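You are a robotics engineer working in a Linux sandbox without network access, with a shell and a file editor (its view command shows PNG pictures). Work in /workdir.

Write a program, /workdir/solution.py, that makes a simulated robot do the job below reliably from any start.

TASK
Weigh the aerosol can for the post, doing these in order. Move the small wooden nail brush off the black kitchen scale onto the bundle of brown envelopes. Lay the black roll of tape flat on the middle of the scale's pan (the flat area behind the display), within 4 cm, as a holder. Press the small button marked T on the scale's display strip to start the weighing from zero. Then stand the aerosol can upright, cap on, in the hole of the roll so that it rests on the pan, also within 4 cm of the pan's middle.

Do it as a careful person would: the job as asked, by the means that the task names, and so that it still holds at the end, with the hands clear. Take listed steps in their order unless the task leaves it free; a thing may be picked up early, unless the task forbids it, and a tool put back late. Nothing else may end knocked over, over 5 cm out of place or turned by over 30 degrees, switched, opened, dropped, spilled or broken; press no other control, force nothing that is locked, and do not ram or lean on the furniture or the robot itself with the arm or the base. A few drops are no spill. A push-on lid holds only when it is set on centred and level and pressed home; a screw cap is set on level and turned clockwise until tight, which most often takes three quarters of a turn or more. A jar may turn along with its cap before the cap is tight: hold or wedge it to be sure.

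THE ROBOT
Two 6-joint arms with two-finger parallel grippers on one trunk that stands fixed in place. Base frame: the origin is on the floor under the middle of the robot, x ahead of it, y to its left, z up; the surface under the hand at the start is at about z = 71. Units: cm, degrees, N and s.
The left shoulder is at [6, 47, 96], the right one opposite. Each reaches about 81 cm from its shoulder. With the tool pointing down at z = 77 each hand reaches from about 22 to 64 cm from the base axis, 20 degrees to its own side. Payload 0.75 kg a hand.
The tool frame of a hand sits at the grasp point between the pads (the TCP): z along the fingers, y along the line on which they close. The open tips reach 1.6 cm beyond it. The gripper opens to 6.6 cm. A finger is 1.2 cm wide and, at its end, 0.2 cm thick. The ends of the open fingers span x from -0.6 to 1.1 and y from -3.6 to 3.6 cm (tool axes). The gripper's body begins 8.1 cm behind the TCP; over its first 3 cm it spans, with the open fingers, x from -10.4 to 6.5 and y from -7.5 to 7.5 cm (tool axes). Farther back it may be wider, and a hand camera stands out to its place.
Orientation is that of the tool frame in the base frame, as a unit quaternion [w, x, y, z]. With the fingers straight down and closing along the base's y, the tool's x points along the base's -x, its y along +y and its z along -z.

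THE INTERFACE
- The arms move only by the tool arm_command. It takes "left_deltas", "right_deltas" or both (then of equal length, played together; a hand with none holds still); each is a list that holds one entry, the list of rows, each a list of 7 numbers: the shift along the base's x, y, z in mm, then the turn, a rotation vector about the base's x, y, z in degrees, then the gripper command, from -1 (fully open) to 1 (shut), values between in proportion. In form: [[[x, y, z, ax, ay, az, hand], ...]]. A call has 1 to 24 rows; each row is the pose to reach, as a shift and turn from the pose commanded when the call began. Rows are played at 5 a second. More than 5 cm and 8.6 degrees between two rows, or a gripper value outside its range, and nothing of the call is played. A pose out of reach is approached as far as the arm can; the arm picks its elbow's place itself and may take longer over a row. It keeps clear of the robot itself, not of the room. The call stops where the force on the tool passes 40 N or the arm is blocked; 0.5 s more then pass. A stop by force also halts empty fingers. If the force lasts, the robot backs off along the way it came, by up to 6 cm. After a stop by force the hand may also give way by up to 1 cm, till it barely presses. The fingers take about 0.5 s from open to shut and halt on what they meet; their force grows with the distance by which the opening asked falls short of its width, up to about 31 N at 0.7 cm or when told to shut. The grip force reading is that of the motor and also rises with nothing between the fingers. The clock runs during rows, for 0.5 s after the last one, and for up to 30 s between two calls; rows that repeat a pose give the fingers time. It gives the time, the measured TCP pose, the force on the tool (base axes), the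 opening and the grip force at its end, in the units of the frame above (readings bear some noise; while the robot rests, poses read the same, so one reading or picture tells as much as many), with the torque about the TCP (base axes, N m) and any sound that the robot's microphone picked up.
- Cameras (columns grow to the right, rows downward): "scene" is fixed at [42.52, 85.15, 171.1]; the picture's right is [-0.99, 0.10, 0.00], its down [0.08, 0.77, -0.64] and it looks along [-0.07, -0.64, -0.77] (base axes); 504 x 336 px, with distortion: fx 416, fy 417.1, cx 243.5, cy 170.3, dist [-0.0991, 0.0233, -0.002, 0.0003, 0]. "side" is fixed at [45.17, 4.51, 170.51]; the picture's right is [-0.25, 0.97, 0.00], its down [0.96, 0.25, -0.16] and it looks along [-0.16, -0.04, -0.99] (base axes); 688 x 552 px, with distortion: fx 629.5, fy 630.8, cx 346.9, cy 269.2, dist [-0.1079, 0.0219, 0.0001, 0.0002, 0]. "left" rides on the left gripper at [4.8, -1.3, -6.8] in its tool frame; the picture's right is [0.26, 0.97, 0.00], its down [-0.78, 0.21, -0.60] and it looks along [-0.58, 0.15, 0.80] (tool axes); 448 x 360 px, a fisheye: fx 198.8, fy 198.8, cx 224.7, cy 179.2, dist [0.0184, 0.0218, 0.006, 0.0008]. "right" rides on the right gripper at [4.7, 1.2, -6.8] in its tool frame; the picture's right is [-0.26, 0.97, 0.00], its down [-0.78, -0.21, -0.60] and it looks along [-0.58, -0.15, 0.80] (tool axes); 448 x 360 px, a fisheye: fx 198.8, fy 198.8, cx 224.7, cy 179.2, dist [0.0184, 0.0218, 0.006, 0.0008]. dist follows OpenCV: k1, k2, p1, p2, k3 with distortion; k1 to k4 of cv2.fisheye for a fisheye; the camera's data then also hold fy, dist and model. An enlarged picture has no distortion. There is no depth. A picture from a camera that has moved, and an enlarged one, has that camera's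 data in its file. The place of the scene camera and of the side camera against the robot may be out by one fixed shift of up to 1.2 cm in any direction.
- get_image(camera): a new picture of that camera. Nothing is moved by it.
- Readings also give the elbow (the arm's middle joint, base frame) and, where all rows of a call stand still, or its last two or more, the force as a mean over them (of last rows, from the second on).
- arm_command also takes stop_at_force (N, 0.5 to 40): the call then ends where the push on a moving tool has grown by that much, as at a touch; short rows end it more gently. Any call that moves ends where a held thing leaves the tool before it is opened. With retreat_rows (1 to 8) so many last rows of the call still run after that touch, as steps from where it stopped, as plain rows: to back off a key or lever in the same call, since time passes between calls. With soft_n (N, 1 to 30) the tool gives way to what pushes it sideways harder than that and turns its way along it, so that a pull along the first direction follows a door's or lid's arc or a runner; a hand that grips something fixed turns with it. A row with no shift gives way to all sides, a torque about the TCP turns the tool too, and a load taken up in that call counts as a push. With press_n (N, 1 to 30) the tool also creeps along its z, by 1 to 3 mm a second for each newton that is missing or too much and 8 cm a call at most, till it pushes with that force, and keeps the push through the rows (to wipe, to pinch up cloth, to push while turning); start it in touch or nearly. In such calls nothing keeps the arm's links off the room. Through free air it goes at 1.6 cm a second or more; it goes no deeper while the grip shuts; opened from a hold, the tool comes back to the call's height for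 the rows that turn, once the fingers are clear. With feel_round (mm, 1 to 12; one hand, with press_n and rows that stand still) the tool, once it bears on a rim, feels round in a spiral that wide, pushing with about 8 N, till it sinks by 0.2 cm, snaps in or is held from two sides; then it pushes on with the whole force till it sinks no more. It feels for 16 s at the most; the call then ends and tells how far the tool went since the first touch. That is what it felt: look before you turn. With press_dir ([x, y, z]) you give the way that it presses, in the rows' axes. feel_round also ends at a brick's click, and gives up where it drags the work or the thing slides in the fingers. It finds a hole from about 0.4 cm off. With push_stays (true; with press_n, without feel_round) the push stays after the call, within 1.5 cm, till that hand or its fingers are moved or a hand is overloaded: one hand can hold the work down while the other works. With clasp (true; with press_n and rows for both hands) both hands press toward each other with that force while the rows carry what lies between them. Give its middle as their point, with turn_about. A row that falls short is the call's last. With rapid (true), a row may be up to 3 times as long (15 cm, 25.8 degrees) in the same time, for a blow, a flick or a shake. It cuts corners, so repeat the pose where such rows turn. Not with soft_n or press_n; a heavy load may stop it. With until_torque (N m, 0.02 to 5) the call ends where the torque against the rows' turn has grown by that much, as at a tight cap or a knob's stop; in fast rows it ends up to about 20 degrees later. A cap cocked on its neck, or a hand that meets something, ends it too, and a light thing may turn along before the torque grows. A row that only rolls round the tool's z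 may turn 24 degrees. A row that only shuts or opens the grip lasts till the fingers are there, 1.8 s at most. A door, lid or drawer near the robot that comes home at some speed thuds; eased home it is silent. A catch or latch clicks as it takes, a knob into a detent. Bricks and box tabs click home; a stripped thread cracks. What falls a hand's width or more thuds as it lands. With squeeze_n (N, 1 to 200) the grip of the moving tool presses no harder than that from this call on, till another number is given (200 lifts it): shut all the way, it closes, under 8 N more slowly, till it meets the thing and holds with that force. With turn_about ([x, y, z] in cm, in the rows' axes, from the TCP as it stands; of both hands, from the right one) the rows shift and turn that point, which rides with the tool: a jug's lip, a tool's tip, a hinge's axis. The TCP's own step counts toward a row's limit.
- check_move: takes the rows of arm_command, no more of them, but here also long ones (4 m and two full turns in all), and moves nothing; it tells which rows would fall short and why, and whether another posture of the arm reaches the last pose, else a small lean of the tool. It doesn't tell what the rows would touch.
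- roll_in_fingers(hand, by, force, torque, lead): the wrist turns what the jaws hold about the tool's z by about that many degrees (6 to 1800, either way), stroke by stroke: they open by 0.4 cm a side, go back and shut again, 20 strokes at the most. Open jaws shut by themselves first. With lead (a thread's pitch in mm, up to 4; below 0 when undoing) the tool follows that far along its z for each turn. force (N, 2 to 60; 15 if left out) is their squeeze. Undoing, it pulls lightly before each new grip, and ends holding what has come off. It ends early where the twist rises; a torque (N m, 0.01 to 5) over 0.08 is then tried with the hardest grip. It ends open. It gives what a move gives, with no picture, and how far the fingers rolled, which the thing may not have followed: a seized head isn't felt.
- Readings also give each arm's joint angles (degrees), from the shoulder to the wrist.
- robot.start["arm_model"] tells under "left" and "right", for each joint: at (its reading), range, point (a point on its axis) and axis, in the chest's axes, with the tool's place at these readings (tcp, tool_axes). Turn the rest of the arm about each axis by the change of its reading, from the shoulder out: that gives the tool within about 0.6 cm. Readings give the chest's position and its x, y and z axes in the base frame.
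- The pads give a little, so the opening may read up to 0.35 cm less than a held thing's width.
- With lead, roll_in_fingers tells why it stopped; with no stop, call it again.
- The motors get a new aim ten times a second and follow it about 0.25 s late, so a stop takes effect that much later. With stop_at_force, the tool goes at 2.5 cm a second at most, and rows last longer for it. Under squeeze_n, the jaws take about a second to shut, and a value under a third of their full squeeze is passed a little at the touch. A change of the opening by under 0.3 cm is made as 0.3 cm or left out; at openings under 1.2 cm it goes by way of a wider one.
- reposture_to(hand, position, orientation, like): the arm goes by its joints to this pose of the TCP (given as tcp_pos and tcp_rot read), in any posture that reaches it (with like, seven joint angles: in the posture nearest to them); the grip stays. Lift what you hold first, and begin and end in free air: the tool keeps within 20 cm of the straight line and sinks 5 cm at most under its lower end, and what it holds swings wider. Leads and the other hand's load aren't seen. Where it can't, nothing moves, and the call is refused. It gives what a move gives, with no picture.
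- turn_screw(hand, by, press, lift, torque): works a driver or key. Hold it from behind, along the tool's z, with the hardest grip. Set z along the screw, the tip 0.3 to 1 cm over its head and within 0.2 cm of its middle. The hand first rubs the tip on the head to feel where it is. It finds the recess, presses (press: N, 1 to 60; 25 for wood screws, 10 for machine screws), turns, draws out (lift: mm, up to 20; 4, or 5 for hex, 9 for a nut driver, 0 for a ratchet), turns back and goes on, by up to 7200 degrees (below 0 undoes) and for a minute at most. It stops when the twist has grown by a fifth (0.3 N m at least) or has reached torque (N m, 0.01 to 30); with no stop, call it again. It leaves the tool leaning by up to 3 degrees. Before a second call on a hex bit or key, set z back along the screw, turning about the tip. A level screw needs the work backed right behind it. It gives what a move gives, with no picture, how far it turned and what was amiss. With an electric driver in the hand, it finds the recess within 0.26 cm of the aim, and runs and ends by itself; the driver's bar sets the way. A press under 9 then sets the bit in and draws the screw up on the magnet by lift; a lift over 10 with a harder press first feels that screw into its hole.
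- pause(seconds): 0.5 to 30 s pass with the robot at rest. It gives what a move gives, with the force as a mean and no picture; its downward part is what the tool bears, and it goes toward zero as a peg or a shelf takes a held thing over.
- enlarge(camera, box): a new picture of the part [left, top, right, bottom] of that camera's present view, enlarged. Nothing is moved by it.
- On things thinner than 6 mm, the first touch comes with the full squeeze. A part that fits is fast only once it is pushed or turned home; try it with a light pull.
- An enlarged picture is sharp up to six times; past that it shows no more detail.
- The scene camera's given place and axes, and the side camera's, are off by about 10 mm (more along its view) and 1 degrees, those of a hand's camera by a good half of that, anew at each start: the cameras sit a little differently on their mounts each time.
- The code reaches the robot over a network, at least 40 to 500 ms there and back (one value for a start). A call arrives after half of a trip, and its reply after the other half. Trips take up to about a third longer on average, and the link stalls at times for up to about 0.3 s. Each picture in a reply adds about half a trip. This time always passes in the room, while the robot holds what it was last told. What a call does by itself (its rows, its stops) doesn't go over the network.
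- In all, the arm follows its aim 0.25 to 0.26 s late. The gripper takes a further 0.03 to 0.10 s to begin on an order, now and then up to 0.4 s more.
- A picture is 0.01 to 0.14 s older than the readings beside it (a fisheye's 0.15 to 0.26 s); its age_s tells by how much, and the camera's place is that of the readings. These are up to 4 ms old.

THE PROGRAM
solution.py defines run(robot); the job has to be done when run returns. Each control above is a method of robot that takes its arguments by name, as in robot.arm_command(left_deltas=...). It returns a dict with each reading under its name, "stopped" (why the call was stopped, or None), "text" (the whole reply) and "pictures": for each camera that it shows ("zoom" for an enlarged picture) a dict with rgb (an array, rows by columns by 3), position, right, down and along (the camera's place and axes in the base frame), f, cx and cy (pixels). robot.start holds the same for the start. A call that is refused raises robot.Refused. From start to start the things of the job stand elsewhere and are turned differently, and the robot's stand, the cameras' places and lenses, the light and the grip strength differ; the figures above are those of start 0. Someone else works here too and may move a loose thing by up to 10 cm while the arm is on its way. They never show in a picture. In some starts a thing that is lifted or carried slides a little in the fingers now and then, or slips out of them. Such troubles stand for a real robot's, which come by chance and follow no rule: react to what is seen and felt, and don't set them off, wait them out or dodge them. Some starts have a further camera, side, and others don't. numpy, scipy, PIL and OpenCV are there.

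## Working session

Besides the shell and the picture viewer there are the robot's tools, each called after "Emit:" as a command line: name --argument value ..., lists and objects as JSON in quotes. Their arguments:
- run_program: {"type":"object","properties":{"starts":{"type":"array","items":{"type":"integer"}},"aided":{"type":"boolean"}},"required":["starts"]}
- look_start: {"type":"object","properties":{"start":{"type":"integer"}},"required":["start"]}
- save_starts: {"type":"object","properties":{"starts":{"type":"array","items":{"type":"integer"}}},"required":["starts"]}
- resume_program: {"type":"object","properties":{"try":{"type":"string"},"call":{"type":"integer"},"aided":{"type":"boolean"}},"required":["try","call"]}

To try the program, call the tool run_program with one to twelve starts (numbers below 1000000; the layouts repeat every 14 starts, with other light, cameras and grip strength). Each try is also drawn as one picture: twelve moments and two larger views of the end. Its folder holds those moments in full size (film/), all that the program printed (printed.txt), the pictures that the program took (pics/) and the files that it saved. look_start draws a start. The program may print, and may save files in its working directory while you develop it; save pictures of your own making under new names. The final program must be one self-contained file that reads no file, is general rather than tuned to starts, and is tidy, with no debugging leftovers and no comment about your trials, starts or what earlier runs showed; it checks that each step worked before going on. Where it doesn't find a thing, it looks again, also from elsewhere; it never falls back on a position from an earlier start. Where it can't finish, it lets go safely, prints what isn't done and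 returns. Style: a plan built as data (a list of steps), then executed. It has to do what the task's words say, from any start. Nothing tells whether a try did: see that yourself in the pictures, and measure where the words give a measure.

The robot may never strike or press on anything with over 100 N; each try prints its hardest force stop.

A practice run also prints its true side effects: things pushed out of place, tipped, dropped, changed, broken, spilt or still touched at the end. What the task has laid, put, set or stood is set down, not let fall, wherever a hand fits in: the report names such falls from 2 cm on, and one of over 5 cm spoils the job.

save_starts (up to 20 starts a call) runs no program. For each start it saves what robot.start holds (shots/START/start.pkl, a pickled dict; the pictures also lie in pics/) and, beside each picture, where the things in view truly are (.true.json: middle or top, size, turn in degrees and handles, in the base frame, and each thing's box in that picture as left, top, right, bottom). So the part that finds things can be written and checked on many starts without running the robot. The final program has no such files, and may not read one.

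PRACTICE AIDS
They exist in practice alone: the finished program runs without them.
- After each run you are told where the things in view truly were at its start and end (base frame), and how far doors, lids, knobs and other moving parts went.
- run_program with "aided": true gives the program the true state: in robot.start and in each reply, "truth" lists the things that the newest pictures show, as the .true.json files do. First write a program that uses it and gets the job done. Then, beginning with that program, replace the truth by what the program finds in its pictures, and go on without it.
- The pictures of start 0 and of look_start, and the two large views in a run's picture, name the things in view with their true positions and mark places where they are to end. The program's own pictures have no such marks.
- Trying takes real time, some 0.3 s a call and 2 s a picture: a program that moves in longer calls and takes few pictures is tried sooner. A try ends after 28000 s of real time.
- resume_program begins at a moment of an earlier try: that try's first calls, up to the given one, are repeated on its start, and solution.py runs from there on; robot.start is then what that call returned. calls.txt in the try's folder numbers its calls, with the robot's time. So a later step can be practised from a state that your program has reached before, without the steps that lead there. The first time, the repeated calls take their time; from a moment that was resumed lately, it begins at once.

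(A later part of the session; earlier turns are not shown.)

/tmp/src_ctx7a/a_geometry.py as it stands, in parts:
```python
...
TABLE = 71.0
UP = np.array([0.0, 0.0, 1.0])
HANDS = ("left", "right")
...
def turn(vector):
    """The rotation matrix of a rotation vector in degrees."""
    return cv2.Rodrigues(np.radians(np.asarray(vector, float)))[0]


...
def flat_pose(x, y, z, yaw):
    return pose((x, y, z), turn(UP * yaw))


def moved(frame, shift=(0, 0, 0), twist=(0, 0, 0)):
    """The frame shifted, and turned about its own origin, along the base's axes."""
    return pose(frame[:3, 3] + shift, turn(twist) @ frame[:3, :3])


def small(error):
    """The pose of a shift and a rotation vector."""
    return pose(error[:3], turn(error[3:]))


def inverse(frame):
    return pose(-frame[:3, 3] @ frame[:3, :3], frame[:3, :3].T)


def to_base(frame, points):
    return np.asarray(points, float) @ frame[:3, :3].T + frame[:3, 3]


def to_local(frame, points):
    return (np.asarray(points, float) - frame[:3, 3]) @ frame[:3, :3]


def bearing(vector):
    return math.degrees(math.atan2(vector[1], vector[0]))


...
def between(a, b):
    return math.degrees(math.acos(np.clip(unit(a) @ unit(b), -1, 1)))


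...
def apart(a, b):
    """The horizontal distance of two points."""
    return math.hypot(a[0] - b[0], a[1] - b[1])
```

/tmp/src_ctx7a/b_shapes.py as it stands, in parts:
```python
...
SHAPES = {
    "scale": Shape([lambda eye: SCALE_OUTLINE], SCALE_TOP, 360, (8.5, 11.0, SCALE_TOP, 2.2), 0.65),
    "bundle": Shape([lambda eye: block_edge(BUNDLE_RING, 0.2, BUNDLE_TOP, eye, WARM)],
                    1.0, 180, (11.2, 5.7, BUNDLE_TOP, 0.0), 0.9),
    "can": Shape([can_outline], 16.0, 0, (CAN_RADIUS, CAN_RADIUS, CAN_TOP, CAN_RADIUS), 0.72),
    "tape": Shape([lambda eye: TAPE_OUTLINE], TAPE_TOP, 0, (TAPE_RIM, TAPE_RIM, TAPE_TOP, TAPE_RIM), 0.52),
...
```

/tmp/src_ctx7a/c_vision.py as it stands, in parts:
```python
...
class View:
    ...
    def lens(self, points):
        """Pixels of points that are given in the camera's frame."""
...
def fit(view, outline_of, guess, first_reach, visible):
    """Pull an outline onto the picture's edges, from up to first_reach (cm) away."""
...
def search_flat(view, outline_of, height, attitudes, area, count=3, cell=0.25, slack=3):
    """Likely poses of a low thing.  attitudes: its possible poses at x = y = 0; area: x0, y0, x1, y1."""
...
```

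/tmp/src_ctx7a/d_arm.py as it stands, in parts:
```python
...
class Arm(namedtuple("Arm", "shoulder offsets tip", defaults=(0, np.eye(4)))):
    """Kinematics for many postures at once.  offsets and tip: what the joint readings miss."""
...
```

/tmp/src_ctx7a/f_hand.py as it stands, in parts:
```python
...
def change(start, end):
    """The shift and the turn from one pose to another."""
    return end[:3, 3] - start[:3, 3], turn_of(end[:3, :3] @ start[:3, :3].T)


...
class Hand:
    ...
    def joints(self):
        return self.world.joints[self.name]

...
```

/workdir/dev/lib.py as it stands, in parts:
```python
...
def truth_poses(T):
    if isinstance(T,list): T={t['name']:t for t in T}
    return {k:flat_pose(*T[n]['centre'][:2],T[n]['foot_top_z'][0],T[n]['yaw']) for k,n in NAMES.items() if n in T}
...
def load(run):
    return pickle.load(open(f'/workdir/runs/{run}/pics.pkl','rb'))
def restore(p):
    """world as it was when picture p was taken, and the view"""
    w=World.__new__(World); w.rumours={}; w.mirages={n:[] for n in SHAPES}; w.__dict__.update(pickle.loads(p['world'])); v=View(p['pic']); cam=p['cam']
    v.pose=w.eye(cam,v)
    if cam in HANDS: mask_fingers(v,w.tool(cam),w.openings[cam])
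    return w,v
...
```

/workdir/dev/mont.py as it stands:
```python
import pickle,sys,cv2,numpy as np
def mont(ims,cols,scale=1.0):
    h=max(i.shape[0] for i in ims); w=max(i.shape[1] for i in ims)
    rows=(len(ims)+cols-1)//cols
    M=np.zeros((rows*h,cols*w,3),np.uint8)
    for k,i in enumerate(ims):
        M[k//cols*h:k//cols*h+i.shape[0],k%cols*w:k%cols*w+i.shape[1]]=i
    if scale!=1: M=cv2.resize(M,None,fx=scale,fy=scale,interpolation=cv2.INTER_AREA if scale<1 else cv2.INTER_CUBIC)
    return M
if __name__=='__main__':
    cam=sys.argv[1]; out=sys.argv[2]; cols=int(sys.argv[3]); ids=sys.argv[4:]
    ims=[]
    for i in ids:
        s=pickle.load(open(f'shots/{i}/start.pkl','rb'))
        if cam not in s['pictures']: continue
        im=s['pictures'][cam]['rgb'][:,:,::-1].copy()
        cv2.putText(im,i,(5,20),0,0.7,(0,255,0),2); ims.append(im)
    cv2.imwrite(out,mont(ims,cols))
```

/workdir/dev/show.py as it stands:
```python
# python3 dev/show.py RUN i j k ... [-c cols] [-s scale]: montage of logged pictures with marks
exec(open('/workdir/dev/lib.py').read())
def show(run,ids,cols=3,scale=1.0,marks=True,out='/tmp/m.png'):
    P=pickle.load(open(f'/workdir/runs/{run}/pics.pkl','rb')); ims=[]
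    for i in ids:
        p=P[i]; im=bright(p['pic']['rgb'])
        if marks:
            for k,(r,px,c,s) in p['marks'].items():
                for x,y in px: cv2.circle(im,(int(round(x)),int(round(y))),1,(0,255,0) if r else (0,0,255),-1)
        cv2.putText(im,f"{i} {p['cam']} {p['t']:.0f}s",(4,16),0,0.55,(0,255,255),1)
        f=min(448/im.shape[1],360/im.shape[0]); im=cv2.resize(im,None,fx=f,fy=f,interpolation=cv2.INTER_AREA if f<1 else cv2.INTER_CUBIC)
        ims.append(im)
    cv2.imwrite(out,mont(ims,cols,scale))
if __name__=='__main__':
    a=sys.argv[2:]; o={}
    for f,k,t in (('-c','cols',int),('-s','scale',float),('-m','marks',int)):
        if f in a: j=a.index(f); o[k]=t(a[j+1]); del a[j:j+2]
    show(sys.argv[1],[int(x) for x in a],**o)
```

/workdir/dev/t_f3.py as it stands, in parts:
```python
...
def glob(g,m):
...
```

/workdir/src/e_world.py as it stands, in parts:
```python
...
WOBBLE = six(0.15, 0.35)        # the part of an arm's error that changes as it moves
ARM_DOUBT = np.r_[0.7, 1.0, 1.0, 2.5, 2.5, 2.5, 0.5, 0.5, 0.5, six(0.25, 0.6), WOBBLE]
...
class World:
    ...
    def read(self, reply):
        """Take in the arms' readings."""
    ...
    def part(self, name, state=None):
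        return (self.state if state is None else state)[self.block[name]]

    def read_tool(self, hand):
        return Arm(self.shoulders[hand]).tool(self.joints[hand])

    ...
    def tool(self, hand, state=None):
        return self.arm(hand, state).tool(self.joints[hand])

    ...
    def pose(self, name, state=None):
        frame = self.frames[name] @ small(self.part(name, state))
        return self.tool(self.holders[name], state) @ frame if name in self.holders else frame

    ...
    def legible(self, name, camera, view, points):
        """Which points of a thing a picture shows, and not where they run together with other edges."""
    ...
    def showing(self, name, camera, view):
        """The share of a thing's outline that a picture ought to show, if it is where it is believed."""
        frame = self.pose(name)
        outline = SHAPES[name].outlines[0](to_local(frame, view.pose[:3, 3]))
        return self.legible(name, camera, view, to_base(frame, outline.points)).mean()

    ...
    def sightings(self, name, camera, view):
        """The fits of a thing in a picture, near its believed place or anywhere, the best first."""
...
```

```bash
cd /workdir && grep -E " p[0-9]+ left " runs/042_start205/log.txt | cut -c1-110 | sed -n 1,200p | awk '$1+0<180' | tail -32; grep -E "^ *[0-9.]+ mount|TROUBLE|flip" runs/042_start205/log.txt; python3 dev/show.py 042_start205 59 69 -c 2 -s 1.5
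```

```text
  18.1   p8 left scale True 0.96/0.64 [42.1  -4.02 71.  ] 
  18.1   p8 left bundle True 1.03/0.66 [41.29 21.26 71.03] err [-0.01 -0.04  0.03] tilt 0/0
  29.2   p14 left scale True 0.89/0.86 [41.72 -4.67 71.  ] err [-0.28  0.33 -0.  ] tilt 0/0
  29.2   p14 left bundle True 0.96/0.17 [41.33 20.76 71.03] err [ 0.03 -0.54  0.03] tilt 0/0
  29.2   p14 left can None 0.09/0.11 [ 46.71 -31.44  70.97] err [-0.4  -0.41  0.02] tilt 0/0
  29.2   p14 left brush True 1.05/1.00 [49.29  0.02 72.79] err [-0.11 -0.58 -0.01] tilt 0/0
  33.0   p15 left scale True 0.84/0.86 [43.07 -4.13 71.01] err [1.06 0.87 0.01] tilt 0/0
  33.0   p15 left can None 0.20/0.75 [ 46.69 -31.58  70.97] err [-0.43 -0.55  0.02] tilt 0/0
  33.0   p15 left brush True 1.07/1.00 [49.25 -0.12 72.79] err [-0.15 -0.72 -0.01] tilt 0/0
  37.1   p16 left scale True 1.16/0.46 [43.07 -4.09 71.01] err [1.07 0.91 0.01] tilt 0/0
  37.1   p16 left brush True 1.08/0.85 [50.05  1.71 72.8 ] err [0.65 1.11 0.  ] tilt 0/0
  43.2   p19 left scale True 1.25/0.40 [41.79 -5.46 70.99] err [-0.21 -0.46 -0.01] tilt 0/0
  43.2   p19 left brush True 1.02/0.74 [49.78  1.19 74.14] err [ 0.35  0.69 -1.46] tilt 4/2
  49.6   p20 left bundle None 0.78/0.33 [41.29 20.72 71.02] err [-0.01 -0.58  0.02] tilt 0/0
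  49.6   p20 left brush True 0.71/0.57 [41.16 20.84 76.77] err [ 0.08  0.57 -1.33] tilt 3/4
  52.6   p21 left bundle True 1.00/0.47 [41.29 20.72 71.02] err [-0.01 -0.58  0.02] tilt 0/0
  52.6   p21 left brush True 0.74/0.50 [41.13 21.01 73.19] err [-0.03  0.69 -1.41] tilt 1/3
  59.0   p22 left scale True 1.12/0.32 [41.65 -3.89 71.  ] err [-0.35  1.11  0.  ] tilt 0/0
  59.0   p22 left bundle True 1.00/0.76 [41.29 20.71 71.02] err [-0.01 -0.59  0.02] tilt 0/0
  59.0   p22 left brush True 0.80/0.72 [41.34 20.38 72.4 ] err [-0.06  0.38  0.  ] tilt 0/0
 153.9   p59 left scale True 1.08/0.84 [45.22 -2.96 70.99] err [ 3.22  2.04 -0.01] tilt 0/0
 153.9   p59 left can False 0.21/0.95 [44.41 -5.09 80.21] err [ 0.16  0.04 -0.14] tilt 0/0
 153.9   p59 left tape True 0.65/0.83 [46.62 -3.44 72.79] err [ 2.92  1.76 -0.01] tilt 0/0
 174.0   p69 left scale True 1.08/0.87 [44.73 -3.78 71.  ] err [ 2.73  1.22 -0.  ] tilt 0/0
 174.0   p69 left can False 0.22/0.94 [44.05 -5.34 80.45] err [ 0.26  0.12 -0.1 ] tilt 0/1
 174.0   p69 left tape True 0.73/0.75 [46.19 -4.1  72.8 ] err [2.49 1.1  0.  ] tilt 0/0
 178.5   p71 left scale True 1.11/0.81 [44.63 -4.   70.99] err [ 2.63  1.   -0.01] tilt 0/0
 178.5   p71 left can False 0.18/0.94 [46.03 -4.07 80.7 ] err [ 0.17  0.03 -0.05] tilt 1/1
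 178.5   p71 left tape True 0.76/0.72 [46.17 -4.17 72.8 ] err [ 2.47  1.03 -0.  ] tilt 0/0
   9.3 mount left [ 4.39 -0.89 -7.55]
  18.1 mount right [ 4.28  1.63 -7.61]
 124.6 flip right [ 13.2 -36.1 126.6   2.5 -24.3   2.9]
 153.9 TROUBLE the place for the can has moved
 183.8 TROUBLE something is in the way of the can
 234.3 flip right [ 13.5 -36.  127.2   2.9  75.7   2.7]
 291.2 flip right [ 13.5 -36.3 127.    1.8 -24.5   4.1]
 328.8 TROUBLE something is in the way of the can
 378.3 flip right [ 14.2 -36.4 127.5   2.6  76.    4.3]
 435.3 flip right [ 14.1 -37.2 127.4   2.1 -24.2   4.8]
```

View /tmp/m.png

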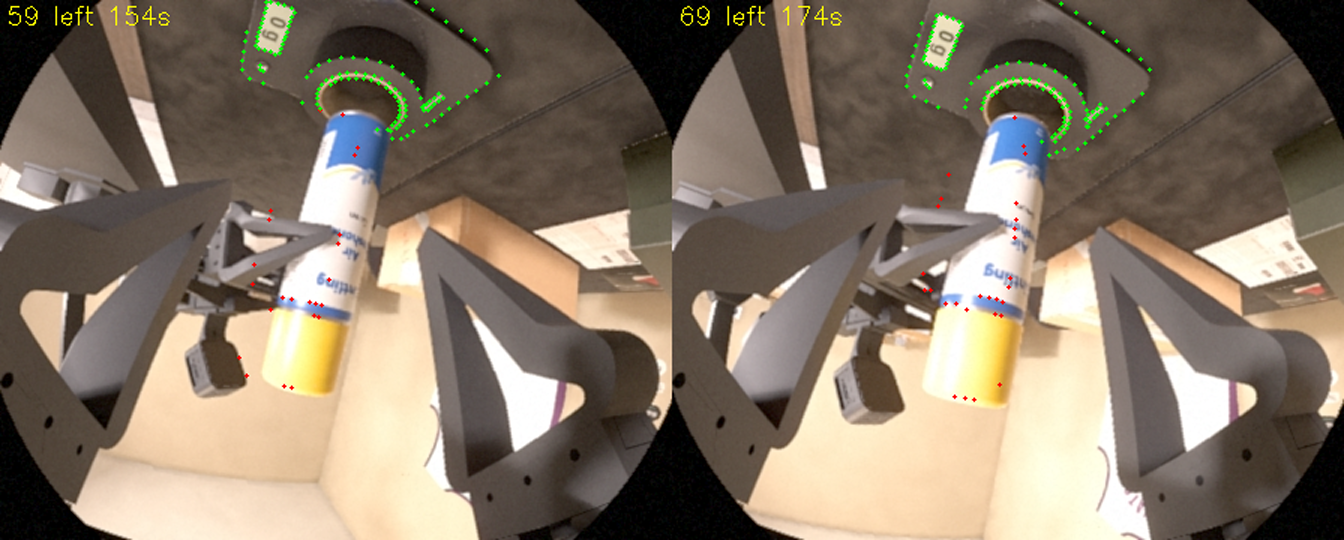

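```bash
cd /workdir && awk '$1+0>=18 && $1+0<50' runs/042_start205/log.txt | grep -v " can \| tape " | cut -c1-175; cat > /tmp/st.py <<'EOF'
exec(open('/workdir/dev/lib.py').read())
P=load(sys.argv[1])
for i in map(int,sys.argv[3:]):
    w,v=restore(P[i]); h=sys.argv[2]; b=w.block[h]
    print(i,P[i]['cam'],'q',w.joints[h].round(),'off',w.part(h)[:6],'sd',np.sqrt(np.diag(w.spread)[b][:6]),'base',w.part(h)[6:9],'tip',w.part(h)[9:15])
EOF
python3 /tmp/st.py 042_start205 left 8 9 14 15 16 17 20 21 22 23 59 69
```

```text
  18.1 #15 right grip 6.6 6.61 0.0
  18.1 mount right [ 4.28  1.63 -7.61]
  18.1    put scale [41.68 -5.45 71.  ] 
  18.1   p6 scene scale True 1.21/1.00 [42.15 -4.28 71.  ] 
  18.1   p7 side scale True 1.16/1.00 [42.03 -4.12 71.  ] 
  18.1    put bundle [41.83 22.1  71.  ] 
  18.1    put bundle [41.83 22.1  71.  ] 
  18.1   p6 scene bundle True 0.97/1.00 [41.83 22.1  71.  ] err [0.53 0.8  0.  ] tilt 0/0
  18.1   p7 side bundle True 1.02/1.00 [41.83 21.62 71.01] err [0.53 0.32 0.01] tilt 0/0
  18.1    put brush [49.96  1.01 72.8 ] 
  18.1   p6 scene brush True 1.04/1.00 [50.    1.03 72.8 ] err [0.6  0.43 0.  ] tilt 0/0
  18.1   p7 side brush True 1.08/1.00 [49.91  1.07 72.8 ] err [ 0.51  0.47 -0.  ] tilt 0/0
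  18.1   p8 left scale True 0.96/0.64 [42.1  -4.02 71.  ] 
  18.1   p8 left bundle True 1.03/0.66 [41.29 21.26 71.03] err [-0.01 -0.04  0.03] tilt 0/0
  18.1   p9 right scale True 1.24/0.64 [41.5  -5.21 70.99] 
  18.1 ==== move brush
  18.1 == pick brush
  18.1 == close_in brush
  18.1 == survey
  18.1   p10 scene scale True 1.27/0.97 [42.03 -5.24 70.99] 
  18.1    put bundle [41.3  20.99 71.  ] 
  18.1   p10 scene bundle True 0.96/1.00 [41.56 20.85 71.03] err [ 0.26 -0.45  0.03] tilt 0/0
  18.1   p10 scene brush True 1.07/1.00 [49.63  0.11 72.79] err [ 0.23 -0.49 -0.01] tilt 0/0
  18.1   p11 side scale True 1.16/0.98 [42.06 -5.3  70.99] 
  18.1   p11 side bundle True 1.02/1.00 [41.61 20.82 71.03] err [ 0.31 -0.48  0.03] tilt 0/0
  18.1   p11 side brush True 1.08/1.00 [49.64  0.1  72.79] err [ 0.24 -0.5  -0.01] tilt 0/0
  18.1 #22 left grip 6.6 6.61 None
  29.2 #24 left at [45.08  1.   80.6 ] miss [ 0.26  0.44 -0.58] dq [ 1.   1.2 -2.8 -5.7  2.5  6.7] sl [-1  1 -1  1 -1  1] q [-59  48  69  41  50 100] F [-10.2, 16.7, 4.4] op 6
  29.2   p12 scene scale True 1.24/0.55 [42.04 -5.26 70.99] err [ 0.04 -0.26 -0.01] tilt 0/0
  29.2    put bundle [41.31 20.99 71.  ] 
  29.2   p12 scene bundle True 0.95/1.00 [41.6  20.85 71.03] err [ 0.3  -0.45  0.03] tilt 0/0
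  29.2   p12 scene brush True 1.02/1.00 [49.63  0.1  72.79] err [ 0.23 -0.5  -0.01] tilt 0/0
  29.2   p13 side scale True 1.16/0.61 [42.04 -5.31 70.99] err [ 0.04 -0.3  -0.01] tilt 0/0
  29.2   p13 side bundle True 1.02/1.00 [41.62 20.82 71.04] err [ 0.32 -0.48  0.04] tilt 0/0
  29.2   p13 side brush True 1.07/0.74 [49.63  0.09 72.79] err [ 0.23 -0.51 -0.01] tilt 0/0
  29.2    put scale [42.32 -4.29 71.  ] 
  29.2   p14 left scale True 0.89/0.86 [41.72 -4.67 71.  ] err [-0.28  0.33 -0.  ] tilt 0/0
  29.2   p14 left bundle True 0.96/0.17 [41.33 20.76 71.03] err [ 0.03 -0.54  0.03] tilt 0/0
  29.2    put brush [49.92  1.35 72.8 ] 
  29.2   p14 left brush True 1.05/1.00 [49.29  0.02 72.79] err [-0.11 -0.58 -0.01] tilt 0/0
  33.0 #28 left at [46.68  0.41 78.35] miss [-0.03  0.15 -0.11] dq [ 0.2 -0.1  0.3 -0.5 -0.2  0.6] sl [-1  1 -1  1 -1 -1] q [-60  51  68  47  46  93] F [-10.0, 17.7, 5.5] op 6
  33.0   p15 left scale True 0.84/0.86 [43.07 -4.13 71.01] err [1.06 0.87 0.01] tilt 0/0
  33.0    put brush [49.97  1.65 72.8 ] 
  33.0   p15 left brush True 1.07/1.00 [49.25 -0.12 72.79] err [-0.15 -0.72 -0.01] tilt 0/0
  35.2 #30 left at [46.66 -0.01 78.53] miss [-0.02 -0.13  0.09] dq [-0.1 -0.  -0.1  0.2 -0.1 -0.4] sl [-1  1 -1  1  1 -1] q [-60  52  66  48  48  92] F [-8.9, 19.3, 4.3] op 6.
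  37.1 #31 left at [49.12 -0.25 75.59] miss [-0.12 -0.12  0.21] dq [-0.3 -0.3  0.4  0.9 -0.1 -0.9] sl [ 1  1 -1 -1 -1  1] q [-58  59  59  48  47  94] F [-12.3, 17.2, 8.1] op 6
  37.1    put scale [42.52 -3.79 71.  ] 
  37.1   p16 left scale True 1.16/0.46 [43.07 -4.09 71.01] err [1.07 0.91 0.01] tilt 0/0
  37.1    put brush [50.05  1.71 72.8 ] 
  37.1    put brush [50.05  1.71 72.8 ] 
  37.1   p16 left brush True 1.08/0.85 [50.05  1.71 72.8 ] err [0.65 1.11 0.  ] tilt 0/0
  39.6 #33 left at [50.14  1.7  75.33] miss [ 0.07 -0.01 -0.05] dq [ 0.2  0.2 -0.5 -1.   0.1  0.8] sl [ 1 -1  1  1 -1 -1] q [-56  57  64  49  44  95] F [12.3, -20.9, -9.5] op 
  39.6    put brush [50.05  1.71 72.8 ] left
  41.2 #34 left grip 0 3.43 32.8
  43.2 #35 left at [50.23  1.7  78.14] miss [ 0.01 -0.09 -0.18] dq [ 0.   0.3 -0.3 -0.1 -0.2 -0.2] sl [ 1 -1  1 -1  1  1] q [-56  54  64  46  45  98] F [8.8, -13.6, -9.6] op 3
  43.2 == survey
  43.2   p17 scene scale None 0.80/0.59 [43.07 -4.09 71.01] err [1.07 0.91 0.01] tilt 0/0
  43.2    put bundle [40.82 20.69 71.  ] 
  43.2   p17 scene bundle True 0.95/1.00 [41.18 20.58 71.03] err [-0.12 -0.72  0.03] tilt 0/0
  43.2   p17 scene brush True 0.63/0.63 [49.54  0.62 76.18] err [-0.02  0.04  0.58] tilt 3/2
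  43.2    put scale [41.81 -5.63 71.  ] 
  43.2   p18 side scale True 0.95/0.86 [41.77 -5.49 70.99] err [-0.23 -0.49 -0.01] tilt 0/0
  43.2   p18 side bundle True 1.02/0.97 [41.27 20.68 71.02] err [-0.03 -0.62  0.02] tilt 0/0
  43.2   p18 side brush True 1.06/0.35 [49.36  0.33 75.77] err [-0.18 -0.22  0.17] tilt 2/2
  43.2    put scale [41.95 -4.18 71.  ] 
  43.2   p19 left scale True 1.25/0.40 [41.79 -5.46 70.99] err [-0.21 -0.46 -0.01] tilt 0/0
  43.2    put brush [49.8   1.32 74.12] left
  43.2   p19 left brush True 1.02/0.74 [49.78  1.19 74.14] err [ 0.35  0.69 -1.46] tilt 4/2
  43.2 == set_down left
  49.6 #39 left at [41.35 20.57 80.72] miss [-0.03 -0.13  0.83] dq [-0.7  0.  -0.9  1.2  2.2  0.4] sl [ 1 -1  1 -1  1 -1] q [-52  46  76  33  89  46] F [4.9, -6.0, -7.8] op 3.
  49.6   p20 left bundle None 0.78/0.33 [41.29 20.72 71.02] err [-0.01 -0.58  0.02] tilt 0/0
  49.6   p20 left brush True 0.71/0.57 [41.16 20.84 76.77] err [ 0.08  0.57 -1.33] tilt 3/4
8 left q [-14. -37. 128.  -2.  76.   2.] off [0. 0. 0. 0. 0. 0.] sd [0.7 1.  1.  2.5 2.5 2.5] base [0. 0. 0.] tip [0. 0. 0. 0. 0. 0.]
9 right q [-14. -37. 128.  -2.  76.   2.] off [ 0.02  0.67  0.7   1.57 -1.29  1.81] sd [0.66 0.87 0.81 0.8  1.36 1.11] base [ 0.21  0.16 -0.41] tip [-0.01  0.06  0.1   0.02 -0.02  0.1 ]
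14 left q [-59.  48.  69.  41.  50. 100.] off [-0.06  0.84  0.71  1.41 -1.74  1.75] sd [0.66 0.86 0.81 0.77 1.31 1.05] base [ 0.27 -0.02 -0.45] tip [-0.04  0.02  0.12 -0.06  0.01  0.1 ]
15 left q [-60.  51.  68.  47.  46.  93.] off [ 0.45  0.77  0.51  0.48 -1.57  2.42] sd [0.54 0.51 0.74 0.66 1.01 0.92] base [ 0.46  0.02 -0.56] tip [ 0.21  0.03  0.21 -0.57  0.24  0.14]
16 left q [-58.  59.  59.  48.  47.  94.] off [ 0.59  0.63  0.73 -0.14 -1.87  2.58] sd [0.53 0.5  0.72 0.61 0.97 0.91] base [ 0.48  0.12 -0.58] tip [ 0.29 -0.03  0.23 -0.99  0.27  0.15]
17 scene q [-56.  54.  64.  46.  45.  98.] off [ 0.56  0.58  0.83 -0.42 -1.83  2.48] sd [0.52 0.49 0.72 0.58 0.95 0.89] base [ 0.5   0.16 -0.56] tip [ 0.35 -0.04  0.23 -1.2   0.16  0.14]
20 left q [-52.  46.  76.  33.  89.  46.] off [ 0.26  0.65  1.04  0.3  -2.1   2.17] sd [0.51 0.48 0.7  0.54 0.91 0.89] base [ 0.43  0.05 -0.41] tip [ 0.32  0.01  0.19 -0.83  0.08  0.13]
21 left q [-52.  49.  78.  33.  84.  43.] off [ 0.26  0.65  1.04  0.3  -2.1   2.17] sd [0.51 0.48 0.7  0.54 0.91 0.89] base [ 0.43  0.05 -0.41] tip [ 0.32  0.01  0.19 -0.83  0.08  0.13]
22 left q [-57.  49.  67.  31.  94.  44.] off [ 0.26  0.65  1.04  0.3  -2.1   2.17] sd [0.51 0.48 0.7  0.54 0.91 0.89] base [ 0.43  0.05 -0.41] tip [ 0.32  0.01  0.19 -0.83  0.08  0.13]
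23 scene q [-57.  49.  67.  31.  94.  44.] off [ 0.27  0.64  1.04  0.32 -2.16  2.16] sd [0.5  0.47 0.7  0.53 0.89 0.86] base [ 0.42  0.1  -0.42] tip [ 0.33 -0.    0.2  -0.83  0.09  0.13]
59 left q [-38.  16. 103. -54.  37.  73.] off [ 0.67  0.63  0.84  0.69 -1.91  2.42] sd [0.47 0.47 0.68 0.51 0.84 0.83] base [ 0.52  0.02 -0.63] tip [ 0.16  0.04 -0.05 -0.81 -0.07  0.15]
69 left q [-42.  19.  88. -30.  47.  46.] off [ 0.89  0.45  0.63  0.45 -1.7   2.91] sd [0.44 0.46 0.62 0.46 0.68 0.75] base [ 0.46  0.04 -0.75] tip [ 0.03  0.09  0.01 -1.   -0.06  0.17]
```

```bash
cd /workdir && cat > dev/t_arm.py <<'EOF'
# batch fit of one arm's errors against the true scale/bundle poses; residual per picture
exec(open('/workdir/dev/lib.py').read())
from scipy.optimize import least_squares
def collect(run,h):
    P=load(run); T={}
    for p in P: T={**p['truth'],**T}
    TP=truth_poses(T); D=[]
    for i,p in enumerate(P):
        if p['cam']!=h or p['box']: continue
        w,v=restore(p); obs=[]
        TT=truth_poses({**T,**p['truth']})
        for n in ('scale','bundle'):
            if n not in w.frames or n not in TT or w.showing(n,h,v)<.3: continue
            S=w.sightings(n,h,v)
            if S and S[0].support/SHAPES[n].plain>.75 and S[0].seen>.4:
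                s=S[0]; t=TT[n]; per=SHAPES[n].period; tu=bearing(t[:3,:3].T@s.pose[:3,0])
                obs.append((n,to_base(t,s.points@turn(UP*per*round(tu/per)).T),s))
        if obs: D.append((i,w,v,obs))
    return D
def res(w,v,obs,h,x,extra=np.zeros(6)):
    eye=Arm(w.shoulders[h]+x[6:9],x[:6],small(x[9:15]+extra)).tool(w.joints[h])@w.mounts[h]
    return np.concatenate([((v.lens(to_local(eye,pts))-s.pixels)*s.normals).sum(1)/s.sigma/math.sqrt(max(1,len(pts)/20)) for n,pts,s in obs])
def fitarm(run,h,verbose=True):
    D=collect(run,h)
    if len(D)<3: return
    f=lambda z:np.concatenate([res(w,v,o,h,z[:15],z[15+6*k:21+6*k]) for k,(i,w,v,o) in enumerate(D)]+[z[:15]/ARM_DOUBT[:15],z[15:]/np.tile(WOBBLE,len(D))])
    z=least_squares(f,np.zeros(15+6*len(D))).x
    if verbose:
        print(run,h,'off',z[:6],'base',z[6:9],'tip',z[9:15])
        for k,(i,w,v,o) in enumerate(D): print(i,[n[:2] for n,_,_ in o],w.joints[h].round().astype(int),z[15+6*k:21+6*k],'rms %.1f'%np.sqrt((res(w,v,o,h,z[:15],z[15+6*k:21+6*k])**2).mean()))
    return z
if __name__=='__main__': fitarm(*sys.argv[1:3])
EOF
python3 dev/t_arm.py 042_start205 left | head -24
```

```text
042_start205 left off [-0.46  0.51 -0.57  2.5   1.36  0.74] base [-0.29 -0.36 -0.23] tip [-0.23  0.39  0.37 -0.6  -0.61  0.04]
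8 ['sc', 'bu'] [-14 -37 128  -2  76   2] [-0.14 -0.02  0.02  0.88 -0.51 -0.24] rms 0.6
14 ['sc'] [-59  48  69  41  50 100] [-0.54  0.24  0.48  0.33 -0.44 -0.68] rms 0.9
15 ['sc'] [-60  51  68  47  46  93] [-0.6  -0.03  0.23  0.77 -0.66 -1.03] rms 1.2
16 ['sc'] [-58  59  59  48  47  94] [ 0.51  0.06 -0.07 -0.46  0.34  0.06] rms 0.4
21 ['bu'] [-52  49  78  33  84  43] [ 0.4   0.02 -0.21 -0.18  0.15  0.12] rms 0.2
22 ['bu'] [-57  49  67  31  94  44] [ 0.26 -0.02 -0.13 -0.28  0.29  0.19] rms 0.3
59 ['sc'] [-38  16 103 -54  37  73] [ 0.11  0.01  0.2  -0.13  0.23  1.02] rms 0.6
69 ['sc'] [-42  19  88 -30  47  46] [-0.14 -0.05  0.11 -0.03 -0.24  0.68] rms 0.5
71 ['sc'] [-42  19  88 -30  47  46] [-0.01  0.01 -0.06 -0.14  0.01 -0.02] rms 0.3
73 ['sc'] [-42  19  88 -30  47  46] [ 0.01 -0.01 -0.05 -0.11  0.07  0.01] rms 0.3
127 ['sc'] [-42  20  87 -30  48  46] [-0.01  0.02 -0.06 -0.18 -0.   -0.02] rms 0.3
129 ['sc'] [-42  20  87 -30  48  46] [ 0.02 -0.01 -0.03 -0.1   0.07 -0.02] rms 0.3
131 ['sc'] [-42  20  87 -30  48  46] [-0.01 -0.02 -0.05 -0.07  0.02  0.01] rms 0.3
185 ['sc'] [-40  20  88 -30  47  48] [-0.02 -0.   -0.06 -0.12  0.03  0.03] rms 0.3
187 ['sc'] [-41  20  88 -30  47  48] [ 0.03  0.01 -0.03 -0.16  0.14 -0.03] rms 0.3
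189 ['sc'] [-41  20  87 -30  47  48] [-0.    0.   -0.06 -0.13  0.08 -0.02] rms 0.3
191 ['sc'] [-41  20  87 -30  47  48] [ 0.02 -0.02 -0.04 -0.1   0.12  0.01] rms 0.3
195 ['sc'] [-41  20  87 -30  47  48] [ 0.02 -0.05 -0.04  0.02  0.1  -0.05] rms 0.3
```

```bash
cd /workdir && python3 dev/show.py 042_start205 8 14 15 16 -c 2 -s 1.4
```

```text
(no output)
```

View /tmp/m.png

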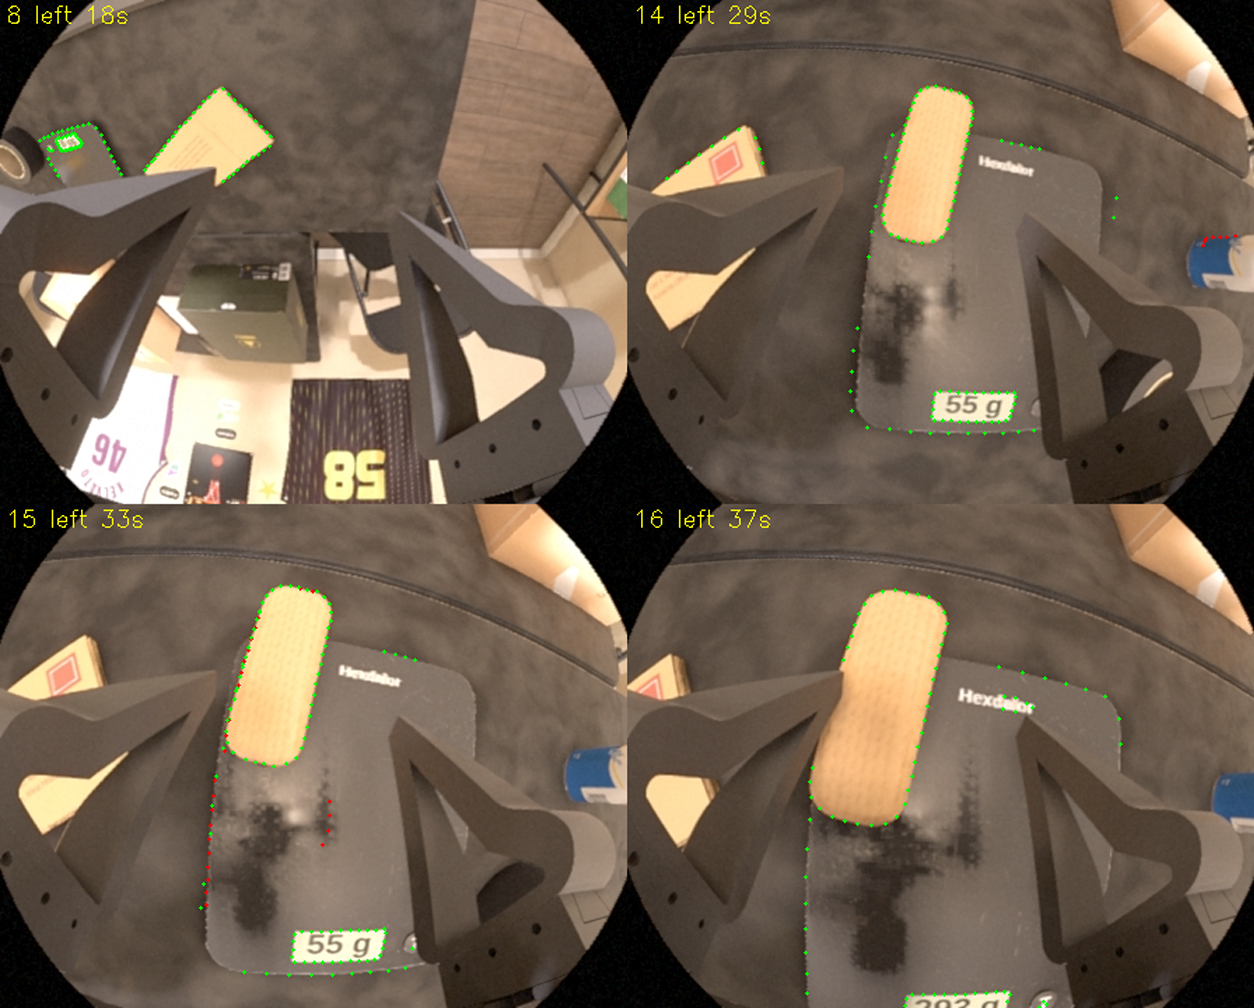

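```bash
cd /workdir && cat > /tmp/s14.py <<'EOF'
exec(open('/workdir/dev/lib.py').read())
P=load('042_start205')
def d(s,n): return f"{s.pose[:3,3]} yaw {bearing(s.pose[:3,0]):.1f} tilt {between(s.pose[:3,2],UP):.1f} sup {s.support/SHAPES[n].plain:.2f}"
for i in (14,15):
    w,v=restore(P[i]); print(i,w.pose('scale')[:3,3],bearing(w.pose('scale')[:3,0]))
    S=w.sightings('scale','left',v)
    for s in S[:4]: print('  ',d(s,'scale'))
    vis=lambda p:w.legible('scale','left',v,p)
    print(' found',[(f[:2,3],round(bearing(f[:3,0]))) for f in search_flat(v,SHAPES['scale'].outlines[0],TABLE+1.8,[flat_pose(0,0,TABLE,y) for y in range(0,360,6)],(29,-18,55,8))])
    for g in (0,-4,4): print(' refit',g,d(fit(v,SHAPES['scale'].outlines[0],moved(S[0].pose,twist=UP*g),1.2,vis),'scale'))
    for s in w.sightings('brush','left',v)[:6]: print('  brush',d(s,'brush'))
EOF
python3 /tmp/s14.py
```

```text
14 [42.06 -5.3  70.99] -90.21981776105376
   [42.32 -4.29 71.04] yaw -93.4 tilt 4.2 sup 0.89
   [42.35 -5.64 71.1 ] yaw -89.0 tilt 2.4 sup 0.63
   [42.35 -5.64 71.1 ] yaw -89.0 tilt 2.4 sup 0.63
   [49.33 -6.58 70.99] yaw 174.0 tilt 1.7 sup 0.36
 found [(array([42.5, -4.5]), -96), (array([50. , -7.5]), 174), (array([46.5, -7. ]), 174)]
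 refit 0 [42.34 -4.5  71.04] yaw -95.6 tilt 7.0 sup 0.87
 refit -4 [42.34 -4.5  71.03] yaw -95.7 tilt 7.1 sup 0.88
 refit 4 [42.33 -4.37 71.03] yaw -94.4 tilt 5.7 sup 0.89
  brush [49.21  1.18 71.4 ] yaw 173.9 tilt 1.8 sup 1.06
  brush [49.2   1.16 71.41] yaw 173.9 tilt 1.7 sup 1.06
  brush [48.97  1.17 72.07] yaw 173.7 tilt 4.7 sup 0.98
  brush [48.96  1.19 72.08] yaw 173.7 tilt 4.8 sup 0.98
  brush [49.31  1.11 71.49] yaw 173.9 tilt 1.1 sup 0.71
  brush [52.71  3.76 72.34] yaw 71.7 tilt 0.9 sup 0.14
15 [43.06 -4.17 71.01] -93.1070609014872
   [43.12 -4.31 70.94] yaw -94.8 tilt 3.9 sup 0.84
   [43.11 -4.31 70.92] yaw -94.8 tilt 3.9 sup 0.83
   [43.11 -4.31 70.92] yaw -94.8 tilt 3.8 sup 0.83
   [50.37 -6.14 70.61] yaw 174.2 tilt 1.8 sup 0.27
 found [(array([43.5, -4.5]), -96), (array([48., -7.]), 174), (array([49.5, -6.5]), -174)]
 refit 0 [43.18 -4.28 70.99] yaw -95.1 tilt 5.1 sup 0.84
 refit -4 [43.19 -4.28 71.  ] yaw -95.2 tilt 5.2 sup 0.85
 refit 4 [43.16 -4.28 70.96] yaw -95.0 tilt 5.1 sup 0.85
  brush [49.98  1.48 71.31] yaw 174.1 tilt 1.7 sup 1.07
  brush [49.8   1.51 71.79] yaw 173.9 tilt 3.7 sup 1.00
  brush [53.7  -5.03 72.3 ] yaw 89.1 tilt 0.7 sup 0.52
  brush [52.3  -1.84 72.41] yaw 91.5 tilt 0.4 sup 0.24
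  brush [49.87  0.5  71.48] yaw 176.1 tilt 0.2 sup 0.18
  brush [46.88  4.81 72.63] yaw 94.8 tilt 0.9 sup 0.15
```

```bash
cd /workdir && cat > /tmp/s15.py <<'EOF'
exec(open('/workdir/dev/t_arm.py').read().replace("__name__=='__main__'","0"))
run='042_start205'; h='left'; P=load(run); T={}
for p in P: T={**p['truth'],**T}
TP=truth_poses(T)
for i in (8,14,15,16,59,69):
    w,v=restore(P[i]); read=w.read_tool(h)@w.mounts[h]; est=v.pose.copy(); TT=truth_poses({**T,**P[i]['truth']}) if i>20 else TP
    names=('scale','bundle','brush') if i<16 else ('scale','bundle') if i<20 else ('scale','tape')
    x=np.zeros(6)
    for it in range(4):
        v.pose=est@small(x); obs=[]
        for n in names:
            F=[fit(v,o,g,1.2,lambda p:w.legible(n,h,v,p)) for o in SHAPES[n].outlines for g in [TT[n]]+([s.pose for s in w.sightings(n,h,v)[:1]] if it==0 else [])]
            F=[f for f in F if f]
            if F:
                s=max(F,key=lambda s:s.support); per=SHAPES[n].period; tu=bearing(TT[n][:3,:3].T@s.pose[:3,0])
                if s.support>.6*SHAPES[n].plain: obs.append((n,to_base(TT[n],s.points@turn(UP*(per*round(tu/per) if per else tu)).T),s))
        f=lambda z:np.concatenate([((v.lens(to_local(est@small(z),pts))-s.pixels)*s.normals).sum(1)/s.sigma for n,pts,s in obs])
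        r=least_squares(f,x,loss='cauchy'); x=r.x
    true=est@small(x); tt=true@inverse(w.mounts[h])
    print(i,[(n[:2],round(s.support/SHAPES[n].plain,2)) for n,_,s in obs],'rms %.1f'%np.sqrt((r.fun**2).mean()),w.joints[h].round(),'\n    true-read (base)',*change(w.read_tool(h),tt),' true-est',*change(w.tool(h),tt))
EOF
python3 /tmp/s15.py | sed 's/np.float64//g'
```

```text
8 [('sc', (1.08)), ('bu', (1.03))] rms 0.9 [-14. -37. 128.  -2.  76.   2.] 
    true-read (base) [ 0.97  0.83 -1.24] [ 1.53  0.3  -1.47]  true-est [ 0.97  0.83 -1.24] [ 1.53  0.3  -1.47]
14 [('sc', (1.21)), ('bu', (0.93)), ('br', (1.06))] rms 0.6 [-59.  48.  69.  41.  50. 100.] 
    true-read (base) [ 0.25 -0.81 -0.14] [ 1.86 -2.   -2.03]  true-est [-0.06 -0.67  1.44] [ 0.18 -1.49  1.2 ]
15 [('sc', (1.15)), ('br', (1.07))] rms 0.7 [-60.  51.  68.  47.  46.  93.] 
    true-read (base) [ 0.24 -0.75 -0.17] [ 1.08 -1.66 -2.2 ]  true-est [-0.77 -0.9   1.44] [-0.13 -1.61  0.94]
16 [('sc', (1.19))] rms 0.5 [-58.  59.  59.  48.  47.  94.] 
    true-read (base) [ 0.33 -0.87 -0.03] [ 2.1  -1.42 -2.43]  true-est [-0.7  -1.29  1.62] [ 1.48 -1.94  0.83]
59 [('sc', (1.16)), ('ta', (0.87))] rms 0.6 [-38.  16. 103. -54.  37.  73.] 
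    true-read (base) [-0.47 -0.75 -0.93] [ 2.36 -2.   -2.32]  true-est [-1.77 -1.72  0.88] [ 0.7   0.97 -2.76]
69 [('sc', (1.13)), ('ta', (0.91))] rms 0.6 [-42.  19.  88. -30.  47.  46.] 
    true-read (base) [-0.29 -0.66 -0.76] [ 2.52 -2.2  -1.69]  true-est [-1.84 -1.35  0.69] [ 1.82  1.12 -1.25]
```

```bash
cd /workdir; cat > dev/t_bias.py <<'EOF'
# common outward offset (px) of each thing's edges, with the camera pose fitted to the true poses of all things
exec(open('/workdir/dev/lib.py').read())
from scipy.optimize import least_squares
from multiprocessing import Pool
def one(run):
    P=load(run); T={}; out=[]
    for p in P: T={**p['truth'],**T}
    TT=truth_poses(T)
    for i,p in enumerate(P[:16]):
        if p['box']: continue
        w,v=restore(p); cam=p['cam']; obs=[]
        if len(w.frames)<5 and cam not in HANDS: continue
        for n in w.frames:
            if w.showing(n,cam,v)<.5 or apart(w.pose(n)[:3,3],TT[n][:3,3])>2: continue
            S=w.sightings(n,cam,v)
            if S and S[0].support>.85*SHAPES[n].plain and S[0].seen>.55:
                s=S[0]; per=SHAPES[n].period; tu=bearing(TT[n][:3,:3].T@s.pose[:3,0])
                obs.append((n,to_base(TT[n],s.points@turn(UP*(per*round(tu/per) if per else tu)).T),s))
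        if len(obs)<3: continue
        f=lambda z:np.concatenate([(((v.lens(to_local(v.pose@small(z[:6]),pts))-s.pixels)*s.normals).sum(1)+z[6+k])/s.sigma for k,(n,pts,s) in enumerate(obs)])
        z=least_squares(f,np.zeros(6+len(obs)),loss='cauchy').x
        out+=[(n,'hand' if cam in HANDS else cam,z[6+k],run) for k,(n,_,_) in enumerate(obs)]
    return out
runs=[os.path.basename(r) for r in sorted(glob.glob('runs/039_*')+glob.glob('runs/042_*'))]
R=sum(Pool(2).map(one,runs),[])
for c in ('scene','side','hand'):
    print(c,end=': ')
    for n in SHAPES:
        a=np.array([r[2] for r in R if r[:2]==(n,c)])
        if len(a): print(f'{n} {a.mean():.2f}±{a.std():.2f} max {a.max():.2f} ({len(a)})',end=' | ')
    print()
print([(r[0][:2],r[1][:2],round(float(r[2]),2)) for r in R if '205' in r[3]])
EOF
python3 dev/t_bias.py
```

```text
scene: scale 0.31±0.10 max 0.62 (53) | bundle -0.45±0.30 max 0.09 (49) | can -0.02±0.06 max 0.12 (57) | tape 0.51±0.05 max 0.60 (26) | brush 0.01±0.70 max 1.27 (44) | 
side: scale 0.04±0.14 max 0.32 (15) | bundle -0.08±0.24 max 0.30 (24) | can -0.04±0.09 max 0.13 (24) | tape 0.54±0.05 max 0.64 (24) | brush 0.07±0.35 max 1.39 (16) | 
hand: scale 0.38±0.12 max 0.62 (26) | bundle -0.20±0.33 max 0.47 (9) | can 0.03±0.12 max 0.21 (15) | tape 0.71±0.13 max 0.98 (15) | brush 0.27±0.60 max 1.40 (19) | 
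[('sc', 'ha', 0.32), ('ca', 'ha', 0.12), ('ta', 'ha', 0.72), ('sc', 'sc', 0.35), ('bu', 'sc', -0.76), ('ca', 'sc', -0.04), ('ta', 'sc', 0.6), ('br', 'sc', 0.15), ('sc', 'si', 0.17), ('bu', 'si', 0.22), ('ca', 'si', -0.04), ('ta', 'si', 0.63), ('br', 'si', -0.0), ('sc', 'sc', 0.31), ('bu', 'sc', -0.76), ('ca', 'sc', -0.01), ('ta', 'sc', 0.57), ('br', 'sc', 0.22), ('sc', 'si', 0.21), ('bu', 'si', 0.22), ('ca', 'si', -0.05), ('ta', 'si', 0.63), ('br', 'si', 0.02)]
```

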